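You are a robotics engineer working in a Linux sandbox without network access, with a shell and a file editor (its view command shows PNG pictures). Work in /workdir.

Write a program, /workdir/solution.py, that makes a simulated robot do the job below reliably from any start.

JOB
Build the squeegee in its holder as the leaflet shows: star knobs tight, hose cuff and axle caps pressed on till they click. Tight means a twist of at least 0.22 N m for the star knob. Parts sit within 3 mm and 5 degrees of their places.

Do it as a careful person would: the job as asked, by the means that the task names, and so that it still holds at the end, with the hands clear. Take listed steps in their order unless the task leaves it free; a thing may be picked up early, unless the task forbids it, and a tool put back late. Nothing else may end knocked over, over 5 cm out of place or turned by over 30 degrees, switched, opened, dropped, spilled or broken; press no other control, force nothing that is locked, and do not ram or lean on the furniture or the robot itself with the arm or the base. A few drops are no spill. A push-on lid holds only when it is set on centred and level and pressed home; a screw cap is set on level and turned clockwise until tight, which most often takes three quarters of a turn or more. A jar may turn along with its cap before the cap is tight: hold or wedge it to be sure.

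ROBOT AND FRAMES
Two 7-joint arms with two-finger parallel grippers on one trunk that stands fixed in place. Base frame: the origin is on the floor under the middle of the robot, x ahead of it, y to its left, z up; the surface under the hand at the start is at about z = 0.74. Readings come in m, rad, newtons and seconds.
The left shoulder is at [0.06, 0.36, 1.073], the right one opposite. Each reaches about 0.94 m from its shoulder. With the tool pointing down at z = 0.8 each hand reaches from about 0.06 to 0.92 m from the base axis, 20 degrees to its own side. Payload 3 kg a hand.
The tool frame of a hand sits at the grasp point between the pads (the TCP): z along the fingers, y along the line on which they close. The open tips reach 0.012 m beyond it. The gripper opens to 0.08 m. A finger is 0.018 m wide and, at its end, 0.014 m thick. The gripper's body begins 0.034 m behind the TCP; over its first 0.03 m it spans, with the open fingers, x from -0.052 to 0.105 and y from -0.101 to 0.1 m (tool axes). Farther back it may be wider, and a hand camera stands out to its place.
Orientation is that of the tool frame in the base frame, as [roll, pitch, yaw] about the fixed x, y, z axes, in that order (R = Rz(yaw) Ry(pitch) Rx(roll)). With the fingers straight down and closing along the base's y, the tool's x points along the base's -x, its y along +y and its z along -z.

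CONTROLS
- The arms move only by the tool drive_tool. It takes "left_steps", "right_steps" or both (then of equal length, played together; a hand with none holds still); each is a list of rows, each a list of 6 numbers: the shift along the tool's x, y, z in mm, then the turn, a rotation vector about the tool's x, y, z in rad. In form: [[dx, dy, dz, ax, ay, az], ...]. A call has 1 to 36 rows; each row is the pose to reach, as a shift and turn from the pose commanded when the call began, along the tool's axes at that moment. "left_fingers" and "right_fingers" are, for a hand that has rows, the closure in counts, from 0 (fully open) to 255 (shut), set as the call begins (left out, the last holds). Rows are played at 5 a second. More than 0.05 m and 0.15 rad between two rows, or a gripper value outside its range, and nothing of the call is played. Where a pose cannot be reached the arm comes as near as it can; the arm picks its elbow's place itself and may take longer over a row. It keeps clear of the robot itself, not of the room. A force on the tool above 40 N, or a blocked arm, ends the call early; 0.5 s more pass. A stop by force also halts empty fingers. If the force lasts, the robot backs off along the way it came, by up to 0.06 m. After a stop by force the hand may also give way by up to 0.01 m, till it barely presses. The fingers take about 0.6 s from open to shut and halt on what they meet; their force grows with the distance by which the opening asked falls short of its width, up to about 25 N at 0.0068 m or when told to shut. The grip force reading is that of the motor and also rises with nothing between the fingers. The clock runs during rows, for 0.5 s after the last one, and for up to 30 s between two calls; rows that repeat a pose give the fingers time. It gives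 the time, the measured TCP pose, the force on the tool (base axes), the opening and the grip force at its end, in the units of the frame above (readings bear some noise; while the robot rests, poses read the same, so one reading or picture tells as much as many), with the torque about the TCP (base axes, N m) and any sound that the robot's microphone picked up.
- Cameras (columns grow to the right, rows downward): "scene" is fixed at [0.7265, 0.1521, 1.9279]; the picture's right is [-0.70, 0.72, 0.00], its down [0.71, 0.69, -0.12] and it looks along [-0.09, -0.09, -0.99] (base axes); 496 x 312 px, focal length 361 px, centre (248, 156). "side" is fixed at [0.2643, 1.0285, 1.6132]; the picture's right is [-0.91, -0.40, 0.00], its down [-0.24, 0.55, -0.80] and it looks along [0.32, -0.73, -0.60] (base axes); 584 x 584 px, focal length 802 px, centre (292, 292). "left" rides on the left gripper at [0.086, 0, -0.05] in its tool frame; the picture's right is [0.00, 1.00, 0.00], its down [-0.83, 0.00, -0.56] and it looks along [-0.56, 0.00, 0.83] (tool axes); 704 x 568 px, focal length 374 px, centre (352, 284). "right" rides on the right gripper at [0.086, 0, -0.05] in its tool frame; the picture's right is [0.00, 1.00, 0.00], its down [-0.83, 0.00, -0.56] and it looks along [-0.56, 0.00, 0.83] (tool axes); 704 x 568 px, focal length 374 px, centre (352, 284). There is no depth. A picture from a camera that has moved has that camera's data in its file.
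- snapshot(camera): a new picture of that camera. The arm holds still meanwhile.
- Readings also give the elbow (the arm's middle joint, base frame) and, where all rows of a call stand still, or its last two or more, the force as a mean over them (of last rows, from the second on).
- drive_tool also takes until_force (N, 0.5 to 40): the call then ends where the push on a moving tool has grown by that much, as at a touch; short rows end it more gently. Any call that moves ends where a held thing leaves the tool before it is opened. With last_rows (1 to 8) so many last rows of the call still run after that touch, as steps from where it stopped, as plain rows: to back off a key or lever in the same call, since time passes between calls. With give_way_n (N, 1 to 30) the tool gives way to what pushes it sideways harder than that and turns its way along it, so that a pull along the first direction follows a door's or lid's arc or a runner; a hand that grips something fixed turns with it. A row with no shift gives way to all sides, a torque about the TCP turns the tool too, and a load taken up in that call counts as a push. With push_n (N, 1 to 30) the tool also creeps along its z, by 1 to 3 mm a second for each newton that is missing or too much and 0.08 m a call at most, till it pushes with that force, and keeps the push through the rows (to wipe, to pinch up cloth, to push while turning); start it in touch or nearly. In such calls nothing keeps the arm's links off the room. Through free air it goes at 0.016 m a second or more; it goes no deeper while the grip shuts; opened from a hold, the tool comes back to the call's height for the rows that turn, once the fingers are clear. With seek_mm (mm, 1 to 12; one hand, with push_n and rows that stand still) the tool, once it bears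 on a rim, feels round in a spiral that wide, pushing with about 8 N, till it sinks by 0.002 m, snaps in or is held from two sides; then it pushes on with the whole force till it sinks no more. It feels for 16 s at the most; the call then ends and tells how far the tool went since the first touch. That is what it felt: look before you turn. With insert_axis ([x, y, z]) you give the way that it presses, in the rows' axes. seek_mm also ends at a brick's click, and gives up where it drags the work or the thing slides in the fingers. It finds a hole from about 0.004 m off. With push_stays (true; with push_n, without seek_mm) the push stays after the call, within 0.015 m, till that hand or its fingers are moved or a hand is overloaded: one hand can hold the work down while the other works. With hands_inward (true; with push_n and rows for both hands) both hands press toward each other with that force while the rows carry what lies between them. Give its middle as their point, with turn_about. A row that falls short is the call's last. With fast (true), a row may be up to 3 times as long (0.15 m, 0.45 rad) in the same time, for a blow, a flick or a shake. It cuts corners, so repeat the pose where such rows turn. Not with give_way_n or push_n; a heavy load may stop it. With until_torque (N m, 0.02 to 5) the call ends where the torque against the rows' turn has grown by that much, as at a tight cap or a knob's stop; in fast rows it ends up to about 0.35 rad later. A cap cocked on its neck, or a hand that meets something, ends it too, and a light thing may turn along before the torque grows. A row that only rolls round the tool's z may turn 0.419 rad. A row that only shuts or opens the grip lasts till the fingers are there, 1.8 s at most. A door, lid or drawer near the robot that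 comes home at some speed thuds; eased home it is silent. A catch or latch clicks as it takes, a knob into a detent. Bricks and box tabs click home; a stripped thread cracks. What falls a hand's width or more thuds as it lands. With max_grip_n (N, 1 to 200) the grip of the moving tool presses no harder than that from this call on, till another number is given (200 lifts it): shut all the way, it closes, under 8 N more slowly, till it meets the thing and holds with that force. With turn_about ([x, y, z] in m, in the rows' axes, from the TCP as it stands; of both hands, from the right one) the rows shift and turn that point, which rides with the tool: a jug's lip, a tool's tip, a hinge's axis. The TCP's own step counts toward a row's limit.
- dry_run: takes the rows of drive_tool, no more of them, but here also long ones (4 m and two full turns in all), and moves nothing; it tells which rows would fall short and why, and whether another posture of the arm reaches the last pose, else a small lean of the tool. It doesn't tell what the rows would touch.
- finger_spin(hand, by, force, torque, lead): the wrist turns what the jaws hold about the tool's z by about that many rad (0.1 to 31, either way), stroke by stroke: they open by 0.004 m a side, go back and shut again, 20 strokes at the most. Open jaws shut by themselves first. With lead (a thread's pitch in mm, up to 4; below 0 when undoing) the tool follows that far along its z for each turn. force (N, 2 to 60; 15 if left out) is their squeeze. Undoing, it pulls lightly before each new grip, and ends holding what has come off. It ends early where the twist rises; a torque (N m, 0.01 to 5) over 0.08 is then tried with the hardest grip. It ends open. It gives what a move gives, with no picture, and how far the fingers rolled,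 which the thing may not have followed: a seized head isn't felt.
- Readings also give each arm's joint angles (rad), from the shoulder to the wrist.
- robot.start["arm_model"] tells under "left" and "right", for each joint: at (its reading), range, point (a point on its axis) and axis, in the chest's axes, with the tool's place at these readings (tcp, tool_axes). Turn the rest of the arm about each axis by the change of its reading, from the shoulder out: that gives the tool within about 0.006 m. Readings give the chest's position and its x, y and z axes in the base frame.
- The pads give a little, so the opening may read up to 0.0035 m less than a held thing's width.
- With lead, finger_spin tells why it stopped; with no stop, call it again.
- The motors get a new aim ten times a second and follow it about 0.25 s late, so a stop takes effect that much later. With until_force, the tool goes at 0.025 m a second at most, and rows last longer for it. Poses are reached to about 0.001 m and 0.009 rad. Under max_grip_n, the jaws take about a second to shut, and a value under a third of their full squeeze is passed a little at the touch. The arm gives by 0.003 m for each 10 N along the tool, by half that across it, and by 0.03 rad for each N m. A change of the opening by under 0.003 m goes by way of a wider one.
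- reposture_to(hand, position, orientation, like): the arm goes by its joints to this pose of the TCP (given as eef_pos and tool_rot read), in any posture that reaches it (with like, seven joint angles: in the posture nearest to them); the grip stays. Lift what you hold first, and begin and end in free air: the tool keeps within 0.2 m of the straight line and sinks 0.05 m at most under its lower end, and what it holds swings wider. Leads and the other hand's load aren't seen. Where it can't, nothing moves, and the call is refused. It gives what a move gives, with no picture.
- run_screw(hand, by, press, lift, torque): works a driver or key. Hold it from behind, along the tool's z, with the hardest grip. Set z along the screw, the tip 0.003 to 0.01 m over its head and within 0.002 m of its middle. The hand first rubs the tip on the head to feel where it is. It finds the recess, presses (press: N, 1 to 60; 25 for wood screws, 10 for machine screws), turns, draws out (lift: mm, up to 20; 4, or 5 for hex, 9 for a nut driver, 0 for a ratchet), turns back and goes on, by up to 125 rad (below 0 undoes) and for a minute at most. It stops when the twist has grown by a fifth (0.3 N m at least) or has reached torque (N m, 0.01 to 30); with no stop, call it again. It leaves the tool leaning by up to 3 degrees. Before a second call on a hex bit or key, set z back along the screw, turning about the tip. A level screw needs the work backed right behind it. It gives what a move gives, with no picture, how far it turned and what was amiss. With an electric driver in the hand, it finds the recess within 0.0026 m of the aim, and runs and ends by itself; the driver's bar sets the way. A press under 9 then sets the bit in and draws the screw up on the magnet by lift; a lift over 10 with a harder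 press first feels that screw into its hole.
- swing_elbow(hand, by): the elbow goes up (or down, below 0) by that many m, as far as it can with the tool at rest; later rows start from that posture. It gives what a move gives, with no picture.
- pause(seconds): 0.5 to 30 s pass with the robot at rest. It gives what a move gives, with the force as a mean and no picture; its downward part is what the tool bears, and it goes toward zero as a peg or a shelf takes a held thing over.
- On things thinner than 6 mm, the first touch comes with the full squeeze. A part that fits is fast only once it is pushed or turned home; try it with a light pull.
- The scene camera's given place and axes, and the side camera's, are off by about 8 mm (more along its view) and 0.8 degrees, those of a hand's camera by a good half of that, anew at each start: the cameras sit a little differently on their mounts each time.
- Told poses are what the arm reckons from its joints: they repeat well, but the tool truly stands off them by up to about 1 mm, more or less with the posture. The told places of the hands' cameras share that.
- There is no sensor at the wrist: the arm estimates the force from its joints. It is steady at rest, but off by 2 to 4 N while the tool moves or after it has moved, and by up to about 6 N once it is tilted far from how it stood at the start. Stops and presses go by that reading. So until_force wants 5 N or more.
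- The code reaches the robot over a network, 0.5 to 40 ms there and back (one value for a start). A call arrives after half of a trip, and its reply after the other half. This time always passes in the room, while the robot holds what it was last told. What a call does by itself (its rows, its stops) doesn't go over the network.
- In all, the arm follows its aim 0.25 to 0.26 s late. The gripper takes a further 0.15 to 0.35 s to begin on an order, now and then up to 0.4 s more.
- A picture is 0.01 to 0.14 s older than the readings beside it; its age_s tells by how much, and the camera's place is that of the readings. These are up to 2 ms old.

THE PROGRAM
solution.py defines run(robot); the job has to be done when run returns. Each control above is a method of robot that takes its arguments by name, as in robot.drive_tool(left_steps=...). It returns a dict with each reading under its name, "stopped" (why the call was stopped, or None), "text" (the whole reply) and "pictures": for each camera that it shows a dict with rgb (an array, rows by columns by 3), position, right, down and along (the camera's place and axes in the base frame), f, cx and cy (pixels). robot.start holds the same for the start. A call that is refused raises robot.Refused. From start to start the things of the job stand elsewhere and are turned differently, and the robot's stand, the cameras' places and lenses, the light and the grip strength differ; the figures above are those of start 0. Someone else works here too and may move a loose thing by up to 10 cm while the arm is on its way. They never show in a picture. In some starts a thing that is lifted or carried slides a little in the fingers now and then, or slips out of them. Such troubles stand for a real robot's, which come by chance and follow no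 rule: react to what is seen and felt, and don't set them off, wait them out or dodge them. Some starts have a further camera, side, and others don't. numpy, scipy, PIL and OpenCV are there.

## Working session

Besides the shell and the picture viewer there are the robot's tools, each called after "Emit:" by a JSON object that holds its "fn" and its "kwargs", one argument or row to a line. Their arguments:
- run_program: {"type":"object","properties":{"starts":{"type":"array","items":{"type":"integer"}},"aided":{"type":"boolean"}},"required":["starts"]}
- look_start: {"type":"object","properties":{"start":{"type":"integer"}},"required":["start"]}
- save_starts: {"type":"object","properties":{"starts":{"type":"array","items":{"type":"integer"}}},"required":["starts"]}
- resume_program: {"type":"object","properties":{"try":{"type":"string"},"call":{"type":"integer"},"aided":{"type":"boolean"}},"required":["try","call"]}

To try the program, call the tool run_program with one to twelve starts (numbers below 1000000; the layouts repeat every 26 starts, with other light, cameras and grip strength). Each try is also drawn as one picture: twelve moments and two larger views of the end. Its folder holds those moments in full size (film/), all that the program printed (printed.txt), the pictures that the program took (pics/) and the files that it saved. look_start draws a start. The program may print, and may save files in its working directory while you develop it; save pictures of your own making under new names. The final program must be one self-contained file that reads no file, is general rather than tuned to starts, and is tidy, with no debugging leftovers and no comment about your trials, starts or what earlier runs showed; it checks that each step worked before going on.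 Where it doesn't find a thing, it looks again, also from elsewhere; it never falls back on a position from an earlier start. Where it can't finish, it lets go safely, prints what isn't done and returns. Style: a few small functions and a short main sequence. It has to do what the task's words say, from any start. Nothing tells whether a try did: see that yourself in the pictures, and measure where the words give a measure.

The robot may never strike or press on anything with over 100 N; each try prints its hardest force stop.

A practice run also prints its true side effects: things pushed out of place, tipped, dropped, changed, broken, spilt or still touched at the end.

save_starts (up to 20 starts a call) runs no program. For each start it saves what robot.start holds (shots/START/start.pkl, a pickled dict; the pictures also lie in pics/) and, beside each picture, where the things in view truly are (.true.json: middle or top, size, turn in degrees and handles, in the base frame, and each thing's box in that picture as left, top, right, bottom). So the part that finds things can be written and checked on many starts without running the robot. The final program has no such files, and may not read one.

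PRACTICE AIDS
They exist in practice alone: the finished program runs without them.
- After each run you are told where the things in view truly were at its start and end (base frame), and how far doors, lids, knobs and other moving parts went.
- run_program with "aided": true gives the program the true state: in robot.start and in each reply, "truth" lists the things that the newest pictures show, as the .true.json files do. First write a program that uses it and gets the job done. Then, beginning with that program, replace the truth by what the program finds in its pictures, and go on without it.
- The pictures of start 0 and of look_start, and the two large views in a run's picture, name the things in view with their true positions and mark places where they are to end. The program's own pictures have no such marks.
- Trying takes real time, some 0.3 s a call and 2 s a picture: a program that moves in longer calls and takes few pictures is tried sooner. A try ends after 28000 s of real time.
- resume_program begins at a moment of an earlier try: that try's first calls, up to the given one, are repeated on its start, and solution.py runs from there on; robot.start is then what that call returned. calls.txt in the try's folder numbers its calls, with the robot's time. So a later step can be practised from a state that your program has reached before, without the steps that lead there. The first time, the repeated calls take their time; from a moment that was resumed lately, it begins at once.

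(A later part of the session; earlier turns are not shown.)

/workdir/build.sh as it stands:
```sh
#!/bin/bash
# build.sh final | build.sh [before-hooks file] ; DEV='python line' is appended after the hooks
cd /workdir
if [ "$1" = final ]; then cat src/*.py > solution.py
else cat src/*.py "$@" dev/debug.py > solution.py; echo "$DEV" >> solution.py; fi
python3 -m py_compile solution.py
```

```bash
cd /workdir && cat src/45_plan.py src/48_check.py src/50_arcs.py
```

```text
# ---------------------------------------------------------------- choosing a grip

# Ways to get round a part: play of the fingers, length of a level slide in, the side toward which it lies, cost.
WAYS_IN = [(0.016, 0, 0, 0), (0.008, 0, 0, 0.3), (0.005, 0, 0, 0.9), (0.014, 0.04, 0, 1.0), (0.008, 0.04, 0, 1.3),
           (0.005, 0.04, 0, 1.9), *((0.08, slide, side, 1.8) for slide in (0, 0.04) for side in (-1, 1))]
DROPS = {KNOB: [0], SEAL: [0.037], CUFF: [0], CAP: [0]}     # how high over its seat a part may be let go


class Relief:
    """The height of a set of convex pieces over the whole bench, on a grid of 1 mm."""

    CORNER, SIZE = np.array([0.35, -0.85]), np.array([800, 1700])

    def __init__(self, pieces):
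        self.tops = {0: np.full(self.SIZE, TABLE, np.float32)}
        for corners in sorted(pieces, key=lambda corners: corners[:, 2].max()):
            cv2.fillConvexPoly(self.tops[0], cv2.convexHull(np.column_stack(self.cells(corners)[::-1])),
                               corners[:, 2].max())

    def cells(self, points):
        return tuple(np.clip((points[:, :2] - self.CORNER) * 1000 + 0.5, 0, self.SIZE - 1).astype(np.int32).T)

    def rise(self, points, margin):
        """How far the points have to rise to be over all that is within the margin, in mm."""
        if margin not in self.tops:
            shape = cv2.MORPH_ELLIPSE if margin < 7 else cv2.MORPH_RECT
            self.tops[margin] = cv2.dilate(self.tops[0], cv2.getStructuringElement(shape, (2 * margin + 1,) * 2))
        return np.max(self.tops[margin][self.cells(points)] - points[:, 2], initial=-1)

    def crowding(self, points):
        """What it costs to bring the points down this near to things."""
        costs = ((5, 0), (3, 0.3), (2, 0.8), (1, 1.6))
        return next((cost for margin, cost in costs if self.rise(points, margin) < -0.001), np.inf)

    def by_room(self, moves, points):
        """The moves that give the points ample room on the bench, and then the others by their room."""
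        room = cv2.distanceTransform(np.uint8(self.tops[0] < TABLE + 0.001), cv2.DIST_L2, 5)
        return sorted(moves, key=lambda move: -min(room[self.cells(apply(move, points))].min(), 55))


def obstacles(job, hand, but=None, below=np.inf):
    """The relief of all that stands on the bench; what begins above a height is left out."""
    placed = [(BODY_PIECES, hand.body), *((part.kind.pieces, hand.body @ part.pose) for part in job.built),
              *((part.kind.pieces, part.pose) for part in job.loose if part is not but)]
    pieces = [apply(pose, piece) for pieces, pose in placed for piece in pieces]
    return Relief([piece for piece in pieces if piece[:, 2].min() < below] + job.leaflet)


@cache
def hand_points(opening):
    """Points on the lower part of a hand, in the tool frame."""
    a = opening * 500
    slabs = [(-9, 9, a, a + 13.5, z) for z in (12, 8, 4, 0, -3, -6)]
    slabs += [(-10, 10, a + 8, a + min(8.5 - 0.84 * z, 27), z) for z in (-10, -14, -18, -22, -26, -30)]
    slabs += [(-x, x, 0, 101, z) for x, z in ((16, -34), (17.5, -39), (19, -44), (20.5, -50), (21, -58), (22, -68))]
    slabs += [(-23, 23, 0, 40, -58), (-28, 28, 0, 40, -68), (-52, -30, 0, 16, -44), (30, 72, 0, 8, -60), (72, 105, 0, 20, -47)]
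    return np.array([(x, side * y, z) for x0, x1, y0, y1, z in slabs for side in (-1, 1)
                     for x in np.linspace(x0, x1, 6) for y in np.linspace(y0, y1, int((y1 - y0) / 4) + 2)]) / 1000


def hold_at(lean, point, height):
    """A hold is the tool's pose in a part's frame; this one has a point of the tool on the part's axis."""
    return tool((0, 0, height), 0, lean) @ shift(*-np.array(point))


def firm_holds(kind):
    """Holds with the middle of the pads, each with its cost."""
    return [(hold_at(lean, (0, y, 0.003), kind.grip_height + 0.009 * (np.cos(lean) + np.sin(lean))), lean)
            for lean in np.arange(0.1, 0.91, 0.1) for y in {kind.wall, -kind.wall}]


def tip_holds(kind):
    """Holds on a part's very top with the tips of the pads. They do to get it out of a tight place."""
    holds = [(hold_at(lean, (x, y, 0.011), kind.grip_top - 0.0035), 2.2 + 60 * abs(x))
             for x in (0, -0.004, -0.0075) for lean in np.arange(0.12, 0.93, 0.04) for y in {kind.wall, -kind.wall}]
    return [(hold, cost) for hold, cost in holds if apply(hold, (-0.009, 0, 0.012))[2] > 0.0018]


def backed(pose, by):
    """A leaning tool pose, drawn back level."""
    return shift(*-by * pose[:2, 2] / np.linalg.norm(pose[:2, 2])) @ pose


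@dataclass
class Stance:
    """A way to have the fingers round a part."""
    cost: float = np.inf
    pose: np.ndarray = None
    opening: float = 0.0
    slide: float = 0.0      # the level way in, to a part under the body's edge
    drop: float = 0.0
    stroke: float = 0.0     # how far a knob is turned with one grip


@dataclass
class Plan:
    cost: float = np.inf
    hand: Hand = None
    hold: np.ndarray = None
    pick: Stance = None
    put: Stance = None


class Planner:
    """Chooses how one hand picks a loose part up and sets it down, on the body or on the bench."""

    def __init__(self, job, hand, part, seat):
        self.hand, self.part, self.seat, self.tried = hand, part, seat, job.tried
        self.relief, self.floor = obstacles(job, hand, part), obstacles(job, hand, part, below=TABLE + 0.02)
        self.places = free_places(job, part, self.relief) if seat is None else [hand.body @ seat]
        self.spare = 0.0025 if seat is None else 0.006

    def round_about(self, place, hold, count):
        """The hold at so many turns round a part, the cheapest with the camera on the far side."""
        poses = [place @ turn(z=yaw - np.pi / 2) @ hold for yaw in np.arange(count) * 2 * np.pi / count]
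        costs = [0.3 * (1 - np.cos(heading(pose) - self.hand.bearing(place[:3, 3]))) for pose in poses]
        return sorted(zip(poses, costs), key=lambda way: way[1])

    def way_in(self, pose, hold, opening, slide):
        """What it costs to bring the hand to a pose, and to take the part out the same way."""
        own = apply(inv(hold), ring(self.part.kind.radius - 0.003, self.part.kind.height))
        points = apply(pose, np.vstack([hand_points(opening), own]))
        back = (backed(pose, slide) - pose)[:3, 3]
        cost = self.relief.crowding(points + back)
        if slide and cost < np.inf:
            points = np.vstack([points + share * back for share in np.arange(0, 1, 0.15)])
            low = points[:, 2] < TABLE + PLATE - PLATE_THICKNESS - 0.002
            cost = max(cost, self.floor.crowding(points[low]), self.relief.crowding(points[~low]))
        return cost

    def pick(self, hold, budget):
        kind, best = self.part.kind, Stance(budget)
        grips = self.round_about(self.part.pose, hold, 10 if kind is KNOB and self.seat is not None else 48)
        for (play, slide, side, extra), (pose, cost) in product(WAYS_IN[:3] if kind.wall else WAYS_IN, grips):
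            opening = min(kind.grip_width + play, 0.08)
            pose = pose @ shift(y=side * (opening - kind.grip_width - 0.008) / 2)
            cost += extra + sum(abs(pose - other).max() < 0.15 for other in self.tried)
            if cost < best.cost and self.hand.reaches(pose, at_height(pose, TRAVEL), spare=self.spare):
                cost += self.way_in(pose, hold, opening, slide)
                if cost < best.cost:
                    best = Stance(cost, pose, opening, slide)
        return best

    def put(self, hold, budget):
        kind, best, seated = self.part.kind, Stance(budget), self.seat is not None
        drops = DROPS.get(kind, [0, 0.004, 0.008, 0.012]) if seated else [0]
        strokes = [LOBE, LOBE / 2] if seated and kind is KNOB else [0]
        for place, drop, stroke in product(self.places, drops, strokes):
            for pose, cost in self.round_about(raised(place, drop), hold, 96 if stroke else 24):
                cost += 60 * (drop - drops[0]) + (stroke < strokes[0])
                if cost > best.cost - 0.01:
                    break
                poses = [place @ turn(z=-angle) @ inv(place) @ pose for angle in np.arange(0, stroke + 0.1, LOBE / 4)]
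                if self.hand.reaches(*poses, at_height(pose, TRAVEL)):
                    points = hand_points(kind.grip_width + 0.006)
                    cost += self.relief.crowding(np.vstack([apply(pose, points) for pose in poses]))
                    if cost < best.cost:
                        best = Stance(cost, poses[0], drop=drop, stroke=stroke)
        return best


def plan_carry(job, hands, part, seat=None):
    """The cheapest way to carry a part to a seat or, with none given, to a free place on the bench."""
    best = Plan()
    for hand in hands:
        if np.linalg.norm(part.pose[:2, 3] - hand.shoulder[:2]) > 0.92:
            continue
        planner = Planner(job, hand, part, seat)
        for hold, cost in firm_holds(part.kind) + (tip_holds(part.kind) if seat is None else []):
            if cost < best.cost and (pick := planner.pick(hold, best.cost - cost)).pose is not None:
                put = planner.put(hold, best.cost - cost - pick.cost)
                if put.pose is not None:
                    best = Plan(cost + pick.cost + put.cost, hand, hold, pick, put)
    return best


def free_places(job, part, relief):
    """The emptiest places where both hands reach or, while the long parts lie there, to the side."""
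    x, y = job.hands[0].body[:2, 3]
    if len(job.built) < len(ARCS):
        ys = y + np.sign(part.pose[1, 3] - y) * np.arange(0.33, 0.52, 0.03)
        places = [shift(x - back, y, TABLE) for back in (0.12, 0.09, 0.15, 0.06, 0.18) for y in ys]
    else:
        places = [shift(x - back, y, TABLE) for back in (0.15, 0.13, 0.17) for y in (0, 0.03, -0.03, 0.06, -0.06, 0.1, -0.1)]
    return relief.by_room(places, np.zeros((1, 3)))[:4]


# ---------------------------------------------------------------- checking

def in_fingers(hand, view, kind, held, spread, most=0.045):
    """Measures how a part sits in the fingers; one that has slid or turned too far is not used as it is."""
    expected = hand.pose @ held
    pose, support = fit(view, HUBS.get(kind, kind), expected, spread, hand.pose, (8, 4, 2) if kind in ROUND else (24, 16, 8, 4, 2))
    view.hide(kind.pieces, pose)
    sunk = abs(pose[2, 3] - expected[2, 3]) if kind in ROUND else 0
    if kind in ROUND:       # its height is known better than the picture tells
        seen, due = (apply(p, [0, 0, kind.height / 2]) for p in (pose, expected))
        pose = shift(*(view.ground(view.project(seen), due[2]) - seen)) @ pose
    slip = untwist(inv(hand.pose) @ pose @ inv(held))
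    if support < 0.45 or sunk > 0.0055 or np.linalg.norm(slip[:3]) > 0.0035 or np.linalg.norm(slip[3:]) > most:
        raise Setback(f"the {kind.name} has slid in the fingers")
    return inv(hand.pose) @ pose


def on_body(view, hand, kind, seat, spread):
    """Measures a part at its seat, leaving out the post that stands up through it."""
    for y, radius, top in POSTS:
        rim = seat[2, 3] + kind.height
        if kind in ROUND and kind not in (KNOB, CAP) and abs(y - seat[1, 3]) < 0.01 and rim < top:
            view.hide([np.vstack([ring(radius, rim), ring(radius, top + 0.008 * (y == 0))])], hand.body @ on_arc(y), 2)
    return measure(view, replace(kind, pieces=SHOWING[kind]) if kind in SHOWING else kind, hand.body @ seat, spread)


def is_seated(hand, kind, seat):
    spread = (0.001, 0.001, 0.005, 0.02, 0.02, 0.2) if kind in ROUND else (0.001, 0.002, 0.02, 0.1, 0.02, 0.004)
    part = on_body(hand.look(), hand, kind, seat, spread)
    off = untwist(inv(hand.body @ seat) @ part.pose)
    least, slack = (0.15, 0.0075) if kind is GRID else (0.25, 0.0035)
    return part.score > least and off[2] < slack and abs(off[3]) < (0.08 if kind in ROUND else 0.03)


def leave_seated(hand, kind, seat, play):
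    """Lets go and looks; a part that is not home is taken up again."""
    pose, source = hand.aim, hand.source
    hand.let_go(play)
    if not is_seated(hand, kind, seat):
        hand.feel(pose)
        hand.take(kind)
        hand.source = source
        raise Setback(f"the {kind.name} did not go home")


# ---------------------------------------------------------------- carrying and setting down

def carry(job, hand, kind, held, goal):
    """Carries a part to the goal, no higher than the things on the way ask for."""
    relief = obstacles(job, hand)
    points = np.vstack([hand_points(round(hand.width, 3)), apply(held, np.vstack(kind.pieces))])
    level = at_height(goal, hand.aim[2, 3])
    poses = [hand.aim, *hand.path([level], 0.025)]
    needs = [relief.rise(apply(pose, points), 25) + 0.009 for pose in poses[1:]]
    rises = np.maximum.accumulate(np.maximum(needs + [goal[2, 3] - level[2, 3]], 0.032))
    hand.go(*map(raised, poses, rises), goal, pace=0.03)


def lower(hand, kind, goal, slack):
    """Lowers the held part to within the slack of its goal, feeling for the hole where it bears."""
    def there():
        return hand.pose[2, 3] < goal[2, 3] + slack or hand.clicked

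    for _ in range(3):
        hand.feel(at_height(hand.aim, goal[2, 3]), pace=0.002)
        if there() or not hand.seek():
            break
    if not there():
        raise Setback(f"the {kind.name} did not go on")


# ---------------------------------------------------------------- the strips and the cover

OVER_NECK = NECK_TOP + 0.012


def arc_grip(hand, y, z, depth, lean=0.0, roll=0.0):
    """The tool's pose in an arc's frame, closing across it with the camera toward its end."""
    y *= hand.side
    return (on_arc(y, z) @ turn(z=-np.arcsin(y / ARC)) @ turn(y=-roll)
            @ tool((0, 0, 0), -hand.side * np.pi / 2, lean) @ shift(z=-depth))


def pick_arc(job, hand, part, grip, opening, squeeze=None):
    """Looks at a long part from close by and grips it. Returns how it is held."""
    hand.travel(within_reach(hand, part.pose @ arc_grip(hand, 0.098, part.kind.height + 0.07, 0)), width=0.08)
    view = job.look_at_bench(hand)
    part = measure(view, part.kind, match_ends(view, part.kind, measure(view, part.kind, part.pose).pose))
    if part.score < 0.35:
        raise Setback(f"the {part.kind.name} is not where it was")
    hand.go(raised(part.pose @ grip, 0.07), raised(part.pose @ grip, 0.025), width=opening)
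    if hand.feel(part.pose @ grip):
        raise Setback(f"the fingers struck the {part.kind.name}")
    hand.take(part.kind, squeeze)
    return inv(hand.pose) @ part.pose


def drag_strip(job, hand, strip, wanted):
    """Drags a strip to where the wanted grip is free and in reach, by whatever spot the fingers fit round."""
    relief = obstacles(job, hand)
    grips = [arc_grip(hand, y, 0.0445, 0.008) for y in sorted(np.linspace(-0.174, 0.174, 31), key=abs)]
    grip = min(grips, key=lambda grip: relief.crowding(apply(strip.pose @ grip, hand_points(0.018))))
    back = np.clip(hand.body[0, 3] - 0.232 - strip.pose[0, 3], -0.04, 0)
    moves = [shift(x, y) for x in np.arange(back, 0.061, 0.01) for y in (0, 0.03, -0.03)]
    moves = [move for move in moves if hand.reaches(move @ strip.pose @ wanted)] or moves
    move = relief.by_room(moves, apply(strip.pose, np.vstack(STRIP)))[0]
    pick_arc(job, hand, strip, grip, 0.018)
    hand.go(move @ raised(hand.aim, 0.001), pace=0.01)
    hand.let_go()


def fit_strip(job, kind, seat):
    """Lowers a strip into its slot, one end first. A far slot needs a slanting grip."""
    hand = job.beside_body()
    grip, opening, short, squeeze = arc_grip(hand, 0.098, 0.0445, 0.008), 0.022, 0.001, None
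    if not hand.reaches(hand.body @ seat @ grip):
        grip, opening, short, squeeze = arc_grip(hand, 0.098, 0.0445, 0.0092, roll=0.7), 0.028, 0.016, 12
    strip = find_arc(job, hand, kind)
    crowded = obstacles(job, hand).crowding(apply(strip.pose @ grip, hand_points(opening))) == np.inf
    if crowded or not hand.reaches(strip.pose @ grip):
        drag_strip(job, hand, strip, grip)
        strip = find_arc(job, hand, kind)
    held = pick_arc(job, hand, strip, grip, opening, squeeze)
    nose_down = turn(x=-0.03 * hand.side)
    hand.travel(raised(hand.body @ seat @ nose_down @ inv(held), 0.068), height=TRAVEL - 0.024, pace=0.03)
    view = hand.look()
    held = in_fingers(hand, view, kind, held, (0.005, 0.0004, 0.003, 0.04, 0.05, 0.008), most=0.2)
    body, support = fit(view, None, hand.body, (0.001, 0.001, 0.0003, 0, 0, 0.004), reaches=(4, 2), edges=slot_edges)
    goal = (body if support > 0.35 else hand.body) @ seat
    hand.trim(raised(goal @ nose_down @ inv(held), 0.048))
    goal = goal @ inv(held)
    hand.feel(raised(hand.aim, -0.018), raised(goal, 0.02), raised(goal, short), pace=0.003)
    if hand.pose[2, 3] > goal[2, 3] + 0.028:
        raise Setback(f"the {kind.name} did not enter its slot")
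    leave_seated(hand, kind, seat, 0.008)


def draw_cover(hand, cover):
    """Draws the cover clear of the body with one finger in its middle hole."""
    pose = tool(cover.pose[:3, 3] + [0, 0, 0.0045], 0, -0.2, hand.side * 0.12) @ shift(0, hand.side * 0.0468, -0.012)
    hand.travel(raised(pose, 0.02), width=0.08)
    if not hand.feel(pose):
        hand.feel(shift(hand.body[0, 3] - 0.155 - cover.pose[0, 3]) @ pose, force=20, pace=0.005)
    hand.go(raised(hand.aim, 0.03), settle=0)


def fit_cover(job, kind, seat):
    """Lowers the cover over the neck. Over a far body it is held tilted and slides the last bit."""
    hand = job.beside_body()
    cover = find_arc(job, hand, kind)
    if cover.pose[0, 3] > hand.body[0, 3] - 0.138:
        draw_cover(hand, cover)
        cover = find_arc(job, hand, kind)
    if cover.pose[0, 3] > hand.body[0, 3] - 0.138:
        raise Setback("the cover lies too near the body")
    grips = [arc_grip(hand, 0, 0.0015 + 0.009 * (np.cos(lean) - np.sin(lean)), 0.003, lean)
             for lean in (0, -0.12, -0.24, -0.35)]
    ways = [(raised(hand.body @ seat, 0 if tilt < 0.07 else 0.025) @ turn(y=-tilt), grip)
            for tilt in np.arange(0, 0.6, 0.02) for grip in grips]
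    goal, grip = next((way for way in ways if hand.reaches(way[0] @ way[1])), ways[-1])
    held = pick_arc(job, hand, cover, grip, 0.075)
    carry(job, hand, kind, held, at_height(goal, TABLE + PLATE + OVER_NECK) @ inv(held))
    held = in_fingers(hand, hand.look(), kind, held, (0.0005, 0.0004, 0.001, 0.03, 0.1, 0.008))
    hand.trim(at_height(goal, TABLE + PLATE + NECK_TOP + 0.006) @ inv(held))
    lower(hand, kind, goal @ inv(held), 0.004)
    leave_seated(hand, kind, seat, 0.015)
```

```bash
cd /workdir && cat src/60_round.py dev/debug.py; ls tools dev
```

```text
# ---------------------------------------------------------------- the round parts

def approach(job, plan, part, back, height):
    """Brings the hand at least this high over its stance at a part, and clear of all that is near."""
    hand, stance = plan.hand, plan.pick
    pose = backed(stance.pose, stance.slide + back)
    rise = obstacles(job, hand, part).rise(apply(pose, hand_points(stance.opening)), 6)
    pose = raised(pose, max(rise + 0.006, height))
    if abs(at_height(hand.aim, pose[2, 3]) - pose).max() > 0.012:
        hand.travel(pose, width=stance.opening)
    hand.trim(pose, width=stance.opening)


def look_closely(job, plan, part):
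    """Measures a loose part and its neighbours, from further back where the body hides it."""
    part.score = 0
    for back in (0, 0.04, 0.08):
        approach(job, plan, part, back, 0.045)
        job.notice(job.look_at_bench(plan.hand), ROUND)
        for other in job.loose:
            if other is not part and other.kind is part.kind and distance(other.pose, part.pose) < part.kind.radius:
                return other
    job.loose = [other for other in job.loose if other is not part]
    raise Setback(f"a {part.kind.name} is not where it was")


def grasp(hand, kind, stance):
    """Brings the fingers round a part, grips it and takes it out from under the body's edge."""
    entry = backed(stance.pose, stance.slide)
    try:
        for goal in (entry, stance.pose) if stance.slide else (entry,):
            if hand.feel(goal) and distance(hand.pose, goal) > 0.003:
                raise Setback(f"the fingers struck something by the {kind.name}")
        hand.take(kind)
        hand.source = entry
        return hand.pose
    finally:
        if stance.slide:
            hand.feel(raised(hand.aim, 0.001), raised(at_height(entry, hand.aim[2, 3]), 0.001), force=15)


def pick_round(job, part, plan, seat=None):
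    """Picks a round part up. Returns the hand, how it holds the part, and its stance at the part's place."""
    kind, job.missed = part.kind, part.pose[:2, 3]
    if plan.cost == np.inf:
        raise Setback(f"the hands can't get at a {kind.name}")
    hand = job.use(plan.hand)
    part = look_closely(job, plan, part)
    plan = plan_carry(job, [hand], part, seat)
    if plan.cost == np.inf:
        raise Setback(f"the fingers don't fit round a {kind.name}")
    approach(job, plan, part, 0, kind.height - kind.grip_height + 0.004)
    job.tried.append(plan.pick.pose)
    held = inv(grasp(hand, kind, plan.pick)) @ plan.pick.pose @ inv(plan.hold)
    held[1, 3] = inv(plan.hold)[1, 3]
    job.loose.remove(part)
    return hand, held, plan.put


def set_out(job, part, plan=None):
    """Moves a part to a free place on the bench. Returns it as it then lies."""
    hand, held, stance = pick_round(job, part, plan or plan_carry(job, job.hands, part))
    carry(job, hand, part.kind, held, raised(stance.pose, 0.008))
    hand.feel(raised(stance.pose, 0.0005), pace=0.002)
    job.loose.append(Part(part.kind, at_height(hand.pose @ held, TABLE)))
    hand.let_go()
    return job.loose[-1]


def is_hemmed_in(job, part):
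    """Whether there will be no firm hold on a part once the steps before its own are done."""
    last = max(index for index, (_, kind, _) in enumerate(STEPS) if kind is part.kind)
    then = copy(job)
    then.loose, then.built = [], [Part(kind, seat) for _, kind, seat in STEPS[:last]]
    planners = [Planner(then, hand, part, STEPS[last][2]) for hand in job.hands]
    return all(planner.pick(hold, 2.5 - cost).pose is None for planner in planners for hold, cost in firm_holds(part.kind))


def clear_body(job):
    """Sets out the parts that lie under or behind the body, while it is still bare."""
    while part := next((part for part in job.loose if is_hemmed_in(job, part)), None):
        make_room(job, part)


def make_room(job, part):
    """Sets a part out or, where the hands can't get at it, its nearest neighbour."""
    plan = plan_carry(job, job.hands, part)
    neighbours = [other for other in job.loose if other is not part and distance(other.pose, part.pose) < 0.09]
    if plan.cost == np.inf and neighbours:
        part, plan = min(neighbours, key=lambda other: distance(other.pose, part.pose)), None
    set_out(job, part, plan)


def choose(job, kind, seat):
    """The leftmost part of a kind, with a plan to bring it. One that is awkward to bring is first set out."""
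    for _ in range(3):
        part = max(find_round(job, [kind]), key=lambda part: part.pose[1, 3])
        plan = plan_carry(job, job.hands, part, seat)
        if plan.cost < 2.5 or plan.cost < plan_carry(job, job.hands, part).cost + 0.5:
            break
        make_room(job, part)
    return part, plan


def post_place(job, hand, view, kind, seat):
    """Where a seat is, corrected by the part that is already on its post."""
    for part in job.built:
        if part.kind is GUIDES.get(kind) and abs(part.pose[1, 3] - seat[1, 3]) < 0.01:
            seen = on_body(view, hand, part.kind, part.pose, (0.002, 0.002, 0.0005, 0, 0, 0))
            if seen.score > 0.4:
                return at_height(seen.pose, (hand.body @ seat)[2, 3])
    return hand.body @ seat


def bring(job, kind, seat):
    """Fetches a part and holds it just over its post. Returns the hand, the grip and the stance."""
    hand, held, stance = pick_round(job, *choose(job, kind, seat), seat)
    rise = obstacles(job, hand).rise((hand.body @ seat)[None, :3, 3], 2)
    over = raised(stance.pose, max(rise + 0.012, OVER_NECK - seat[2, 3]) - stance.drop)
    carry(job, hand, kind, held, backed(over, kind.radius * (kind in GUIDES)))
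    view = hand.look()
    held = in_fingers(hand, view, kind, held, (0.002, 0.0006, 0.002, 0.005, 0.02, 0.02))
    place = raised(post_place(job, hand, view, kind, seat), stance.drop)
    stance.pose = shift(*(place[:3, 3] - (stance.pose @ held)[:3, 3])) @ stance.pose
    hand.trim(raised(stance.pose, rise + 0.003 - stance.drop))
    return hand, held, stance


def fit_loose(job, kind, seat):
    """Sets on a part that only has to rest on its seat."""
    hand, _, stance = bring(job, kind, seat)
    lower(hand, kind, stance.pose, 0.0025)
    leave_seated(hand, kind, seat, 0.006)


def fit_seal(job, kind, seat):
    """The seal is held by its wall, so it is let go over the neck, and pressed home if it hangs."""
    hand, held, stance = bring(job, kind, seat)
    hand.feel(stance.pose, pace=0.002)
    hand.let_go()
    astride = raised(stance.pose @ shift(y=held[1, 3]), 0.005 - stance.drop)
    for _ in range(2):
        if is_seated(hand, kind, seat):
            return
        hand.go(raised(astride, 0.045), width=0.035)
        with suppress(Setback):
            lower(hand, kind, astride, 0.004)
        hand.go(at_height(hand.aim, astride[2, 3] + 0.06), width=0.05)
    if not is_seated(hand, kind, seat):
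        raise Setback("the seal did not go home")


def fit_snap(job, kind, seat):
    """Sets a part on and presses, harder each time, till it clicks."""
    hand, _, stance = bring(job, kind, seat)
    lower(hand, kind, stance.pose, 0.007)
    for force in (12, 20, 28):
        hand.feel(raised(hand.aim, -0.03), force=force, pace=0.0015)
        if hand.clicked:
            return hand.let_go()
    raise Setback(f"the {kind.name} did not click")


def screw_down(hand, axis, stroke):
    """Turns the held knob stroke by stroke till a fresh grip can't turn it. Returns whether so."""
    start, floor = raised(hand.aim, -0.001), hand.aim[2, 3] - 0.0075

    def swung(angles):
        return [axis @ turn(z=-angle) @ inv(axis) @ at_height(start, max(floor, start[2, 3] - angle * LEAD))
                for angle in angles]

    for _ in range(round(60 / stroke)):
        tight = hand.play(swung([0, 0, *np.arange(0, stroke + 0.01, LOBE / 10)]), 0, until_torque=TIGHT)
        angle = -untwist(hand.aim @ inv(start))[5]
        if tight and angle < 0.2 and start[2, 3] < floor + 0.002:
            return True
        start = at_height(start, max(floor, start[2, 3] - angle * LEAD))
        if stroke < LOBE and not tight:
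            start = start @ shift(y=2 * (inv(start) @ axis)[1, 3])
        hand.play([hand.aim] * 2 + swung(np.linspace(angle, 0, 4)[1:]), 0.045, fast=True)
    return False


def fit_knob(job, kind, seat):
    hand, held, stance = bring(job, kind, seat)
    hand.feel(raised(stance.pose, 0.003), pace=0.002)
    if not screw_down(hand, shift(*(hand.pose @ held)[:3, 3]), stance.stroke):
        hand.grip(0)
        raise Setback("a star knob did not tighten")
    leave_seated(hand, kind, seat, 0.01)


# ======== dev hooks
import pickle, time, traceback, os, builtins
np.set_printoptions(precision=4, suppress=True, linewidth=200)
LOG = []; EVENTS = []; VERBOSE = [False]; HANDS = {}
def note(*a):
    t = HANDS['left'].readings['t'] if HANDS else 0
    line = f"[{t:.0f} c{CALLS[0]} v{len(LOG)-1} {time.time() - T0:.0f}] " + ' '.join(str(x) for x in a); EVENTS.append(line)
    with open('trace.txt', 'a') as f: f.write(line + '\n')
CALLS = [0]; T0 = time.time()
def mm(p): return np.round(untwist(p) * 1000, 1).tolist()
_init = Hand.__init__
def _i(self, robot, name, readings):
    _init(self, robot, name, readings); HANDS[name] = self
Hand.__init__ = _i
def _look(self):
    CALLS[0] += 1
    pic = self.robot.snapshot(camera=self.name)["pictures"][self.name]
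    v = View(pic, self); v.index = len(LOG)
    import inspect
    LOG.append(dict({k: x for k, x in pic.items() if k != 'rgb'}, jpg=cv2.imencode('.png', pic['rgb'])[1] if SAVE_PICS else None, cam=self.name, tcp=self.pose, width=self.width, gain=self.gain, mount=self.mount, body=self.body, fits=[], tag=inspect.stack()[1].function, t=self.readings['t']))
    return v
SAVE_PICS = False
Hand.look = _look
_fit = fit
def fit(view, kind, pose, *a, **k):
    r = _fit(view, kind, pose, *a, **k)
    if hasattr(view, 'index'):
        LOG[view.index]['fits'].append((kind.name if kind else 'body', pose, r[0], r[1]))
        if kind is None: note('  fit', kind.name if kind else 'body', 'sup %.2f' % r[1], 'at', np.round(r[0][:3, 3], 4).tolist(), 'moved', mm(inv(pose) @ r[0]))
    return r
_play = Hand.play
def _p(self, poses, width=None, **o):
    CALLS[0] += 1
    import inspect
    try: e = _play(self, poses, width, **dict(o))
    except Setback as x: note('REFUSED', x); raise
    r = self.readings
    extra = ' | '.join(l for l in r['text'].split('\n') if not l.startswith(('t:', 'left_', 'right_', 'chest', 'left j', 'right j')))
    who = '>'.join(f.function for f in inspect.stack()[1:3][::-1])
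    o = {k: v for k, v in o.items() if k != 'insert_axis'}
    note(self.name[0], who, len(poses), 'w>%.4f' % width if width is not None else '', o or '', 'p', self.read('eef_pos').tolist(), 'miss', np.round(np.r_[self.pose[:3, 3] - poses[-1][:3, 3], untwist(self.pose @ inv(poses[-1]))[3:]] * 1000, 1).tolist(), 'F', self.read('ft_force').tolist(), 'T', self.read('ft_torque').tolist(), 'w', self.width, float(self.read('grip_force')), extra)
    return e
Hand.play = _p
_park = Hand.park
def _pk(self):
    orig = self.robot.reposture_to
    class R:
        def __getattr__(s, n): return getattr(robot, n)
        def reposture_to(s, **k): CALLS[0] += 1; note('REPOSTURE', self.name, self.read('joint angles')); return orig(**k)
    robot = self.robot; self.robot = R()
    try: _park(self)
    finally: self.robot = robot
Hand.park = _pk
_measure = measure
def measure(view, kind, *a, **k):
    n = len(LOG[view.index]['fits']) if hasattr(view, 'index') else 0
    p = _measure(view, kind, *a, **k)
    if hasattr(view, 'index'):
        LOG[view.index]['fits'][n:] = [(kind.name, a[0], p.pose, p.score)]
    return p
def dump():
    pickle.dump(LOG, open('log.pkl', 'wb'))
_run = run
def print(*a, **k):
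    note('PRINT', *a)
    if not str(a[0]).startswith('Setback'): builtins.print(str(a[0])[:60], *a[1:], **k)
def run(robot):
    t0 = time.time()
    try: _run(robot)
    except Exception: 
        note(traceback.format_exc()); builtins.print(traceback.format_exc()[-400:])
    dump(); print('real s', round(time.time() - t0), 'cpu', round(time.process_time()))
ALL_KINDS = {k.name: k for k in (PLAIN, NOTCHED, COVER) + ROUND}
def mark(job, name):
    """saves the state so that a resumed try can go on from here"""
    st = dict(hands=[{k: v for k, v in h.__dict__.items() if k not in ('robot', 'readings')} for h in job.hands],
              loose=[(p.kind.name, p.pose, p.score) for p in job.loose], built=[(p.kind.name, p.pose, p.score) for p in job.built],
              leaflet=job.leaflet, readings={k: v for k, v in job.hands[0].readings.items() if k not in ('pictures', 'truth')}, calls=CALLS[0])
    pickle.dump(st, open(f'state_{CALLS[0]}.pkl', 'wb')); note('MARK', name, CALLS[0]); dump()
def restore(robot, path):
    import base64; st = pickle.loads(base64.b64decode(path)); job = Job.__new__(Job); job.hands = []
    for d in st['hands']:
        h = Hand.__new__(Hand); h.__dict__.update(d); h.robot = robot; h.readings = st['readings']; h.readings.update({k: v for k, v in robot.start.items() if k in h.readings}); h.aim = h.pose if distance(h.aim, h.pose) > 0.0015 else h.aim; job.hands.append(h); HANDS[h.name] = h
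    job.missed = None; job.tried = []; job.leaflet = st.get('leaflet', [])
    for h in job.hands: h.__dict__.setdefault('source', None); h.__dict__.setdefault('clicked', False)
    job.loose, job.built = ([Part(ALL_KINDS[n], p, s) for n, p, s in st[k]] for k in ('loose', 'built')); CALLS[0] = st['calls']
    return job
def truth_near(hand, place, r=0.03):
    CALLS[0] += 1
    t = hand.robot.snapshot(camera=hand.name).get('truth') or []
    if isinstance(t, dict): t = t.get('things', t)
    try: return [(x['name'], x['centre'], x.get('yaw'), x.get('tilt'), x.get('foot_top_z')) for x in t if 'centre' in x and np.hypot(x['centre'][0] - place[0, 3], x['centre'][1] - place[1, 3]) < r]
    except Exception: return str(t)[:400]
START = os.getcwd().split('start')[-1]
_attempt = attempt
SKIP = []; TRUST = []; GO_ON = False
def attempt(job, step, *a, **k):
    name = a[0].name if a else step.__name__
    if a and a[0] in SKIP: return True
    note('STEP', len(job.built), name)
    if step is not survey: mark(job, f'before {len(job.built)} {name}')
    r = _attempt(job, step, *a, **(dict(tries=4) if GO_ON else k))
    if a and not r and GO_ON: note('GAVE UP', name); r = True
    if step is survey: pickle.dump(([h.body for h in job.hands], [(p.kind.name, p.pose, p.score) for p in job.loose], job.leaflet), open('layout.pkl', 'wb'))
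    if step is survey: note('LOOSE', len(job.loose), [(p.kind.name.split()[-1], *np.round(p.pose[:2, 3] * 1000).astype(int).tolist(), round(float(p.score), 2)) for p in job.loose])
    return r
_in_fingers = in_fingers
def in_fingers(hand, view, kind, held, *a, **k):
    try: return _in_fingers(hand, view, kind, held, *a, **k)
    finally:
        for _, _, p, sc in [f for f in LOG[view.index]['fits'] if f[0] == kind.name][-1:]: note('HELD', kind.name, round(float(sc), 2), mm(inv(hand.pose) @ p @ inv(held)))
_on_body = on_body
def on_body(view, hand, kind, seat, spread):
    p = _on_body(view, hand, kind, seat, spread); note('ONBODY', LOG[view.index]['tag'], kind.name, round(float(p.score), 2), mm(inv(hand.body @ seat) @ p.pose)); return p
_is_seated = is_seated
def is_seated(hand, kind, seat):
    r = _is_seated(hand, kind, seat)
    if not r: note('NOT SEATED', kind.name)
    return r or kind in TRUST
_plan_carry = plan_carry
def plan_carry(job, hands, part, seat=None):
    r = _plan_carry(job, hands, part, seat)
    note('PLAN', part.kind.name, 'out' if seat is None else '', np.round(part.pose[:2, 3], 4), round(r.cost, 2), *([r.hand.name, 'lean %.2f' % np.arccos(-r.hold[2, 2]), 'put %.1f' % r.put.cost, r.put.drop, round(r.put.stroke, 2)] if r.hand else [])); return r
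_grasp = grasp
def grasp(hand, kind, stance):
    note('GRASP', kind.name, 'cost %.2f' % stance.cost, 'play %.0f' % ((stance.opening - kind.grip_width) * 1000), 'slide', stance.slide); return _grasp(hand, kind, stance)
dev:
debug.py
e1.py
e2.py
e3.py
e4.py
e5.py
layout_0.pkl
layout_1.pkl
layout_10.pkl
layout_11.pkl
layout_12.pkl
layout_13.pkl
layout_14.pkl
layout_15.pkl
layout_16.pkl
layout_17.pkl
layout_18.pkl
layout_19.pkl
layout_2.pkl
layout_20.pkl
layout_21.pkl
layout_22.pkl
layout_24.pkl
layout_25.pkl
layout_3.pkl
layout_4.pkl
layout_6.pkl
layout_7.pkl
layout_8.pkl
layout_9.pkl
lib0.py
t1.py
t2.py
t3.py

tools:
ba.py
d1.py
ed.py
edge.py
explore.py
geo.py
ik.py
losses.py
m.py
map.py
meas.py
off.py
pics.py
plans.py
sb.py
sheet.py
surv.py
tr.sh
```

```bash
cd /workdir && DEV='GO_ON = True' ./build.sh && tail -2 solution.py
```

```text
    note('GRASP', kind.name, 'cost %.2f' % stance.cost, 'play %.0f' % ((stance.opening - kind.grip_width) * 1000), 'slide', stance.slide); return _grasp(hand, kind, stance)
GO_ON = True
```

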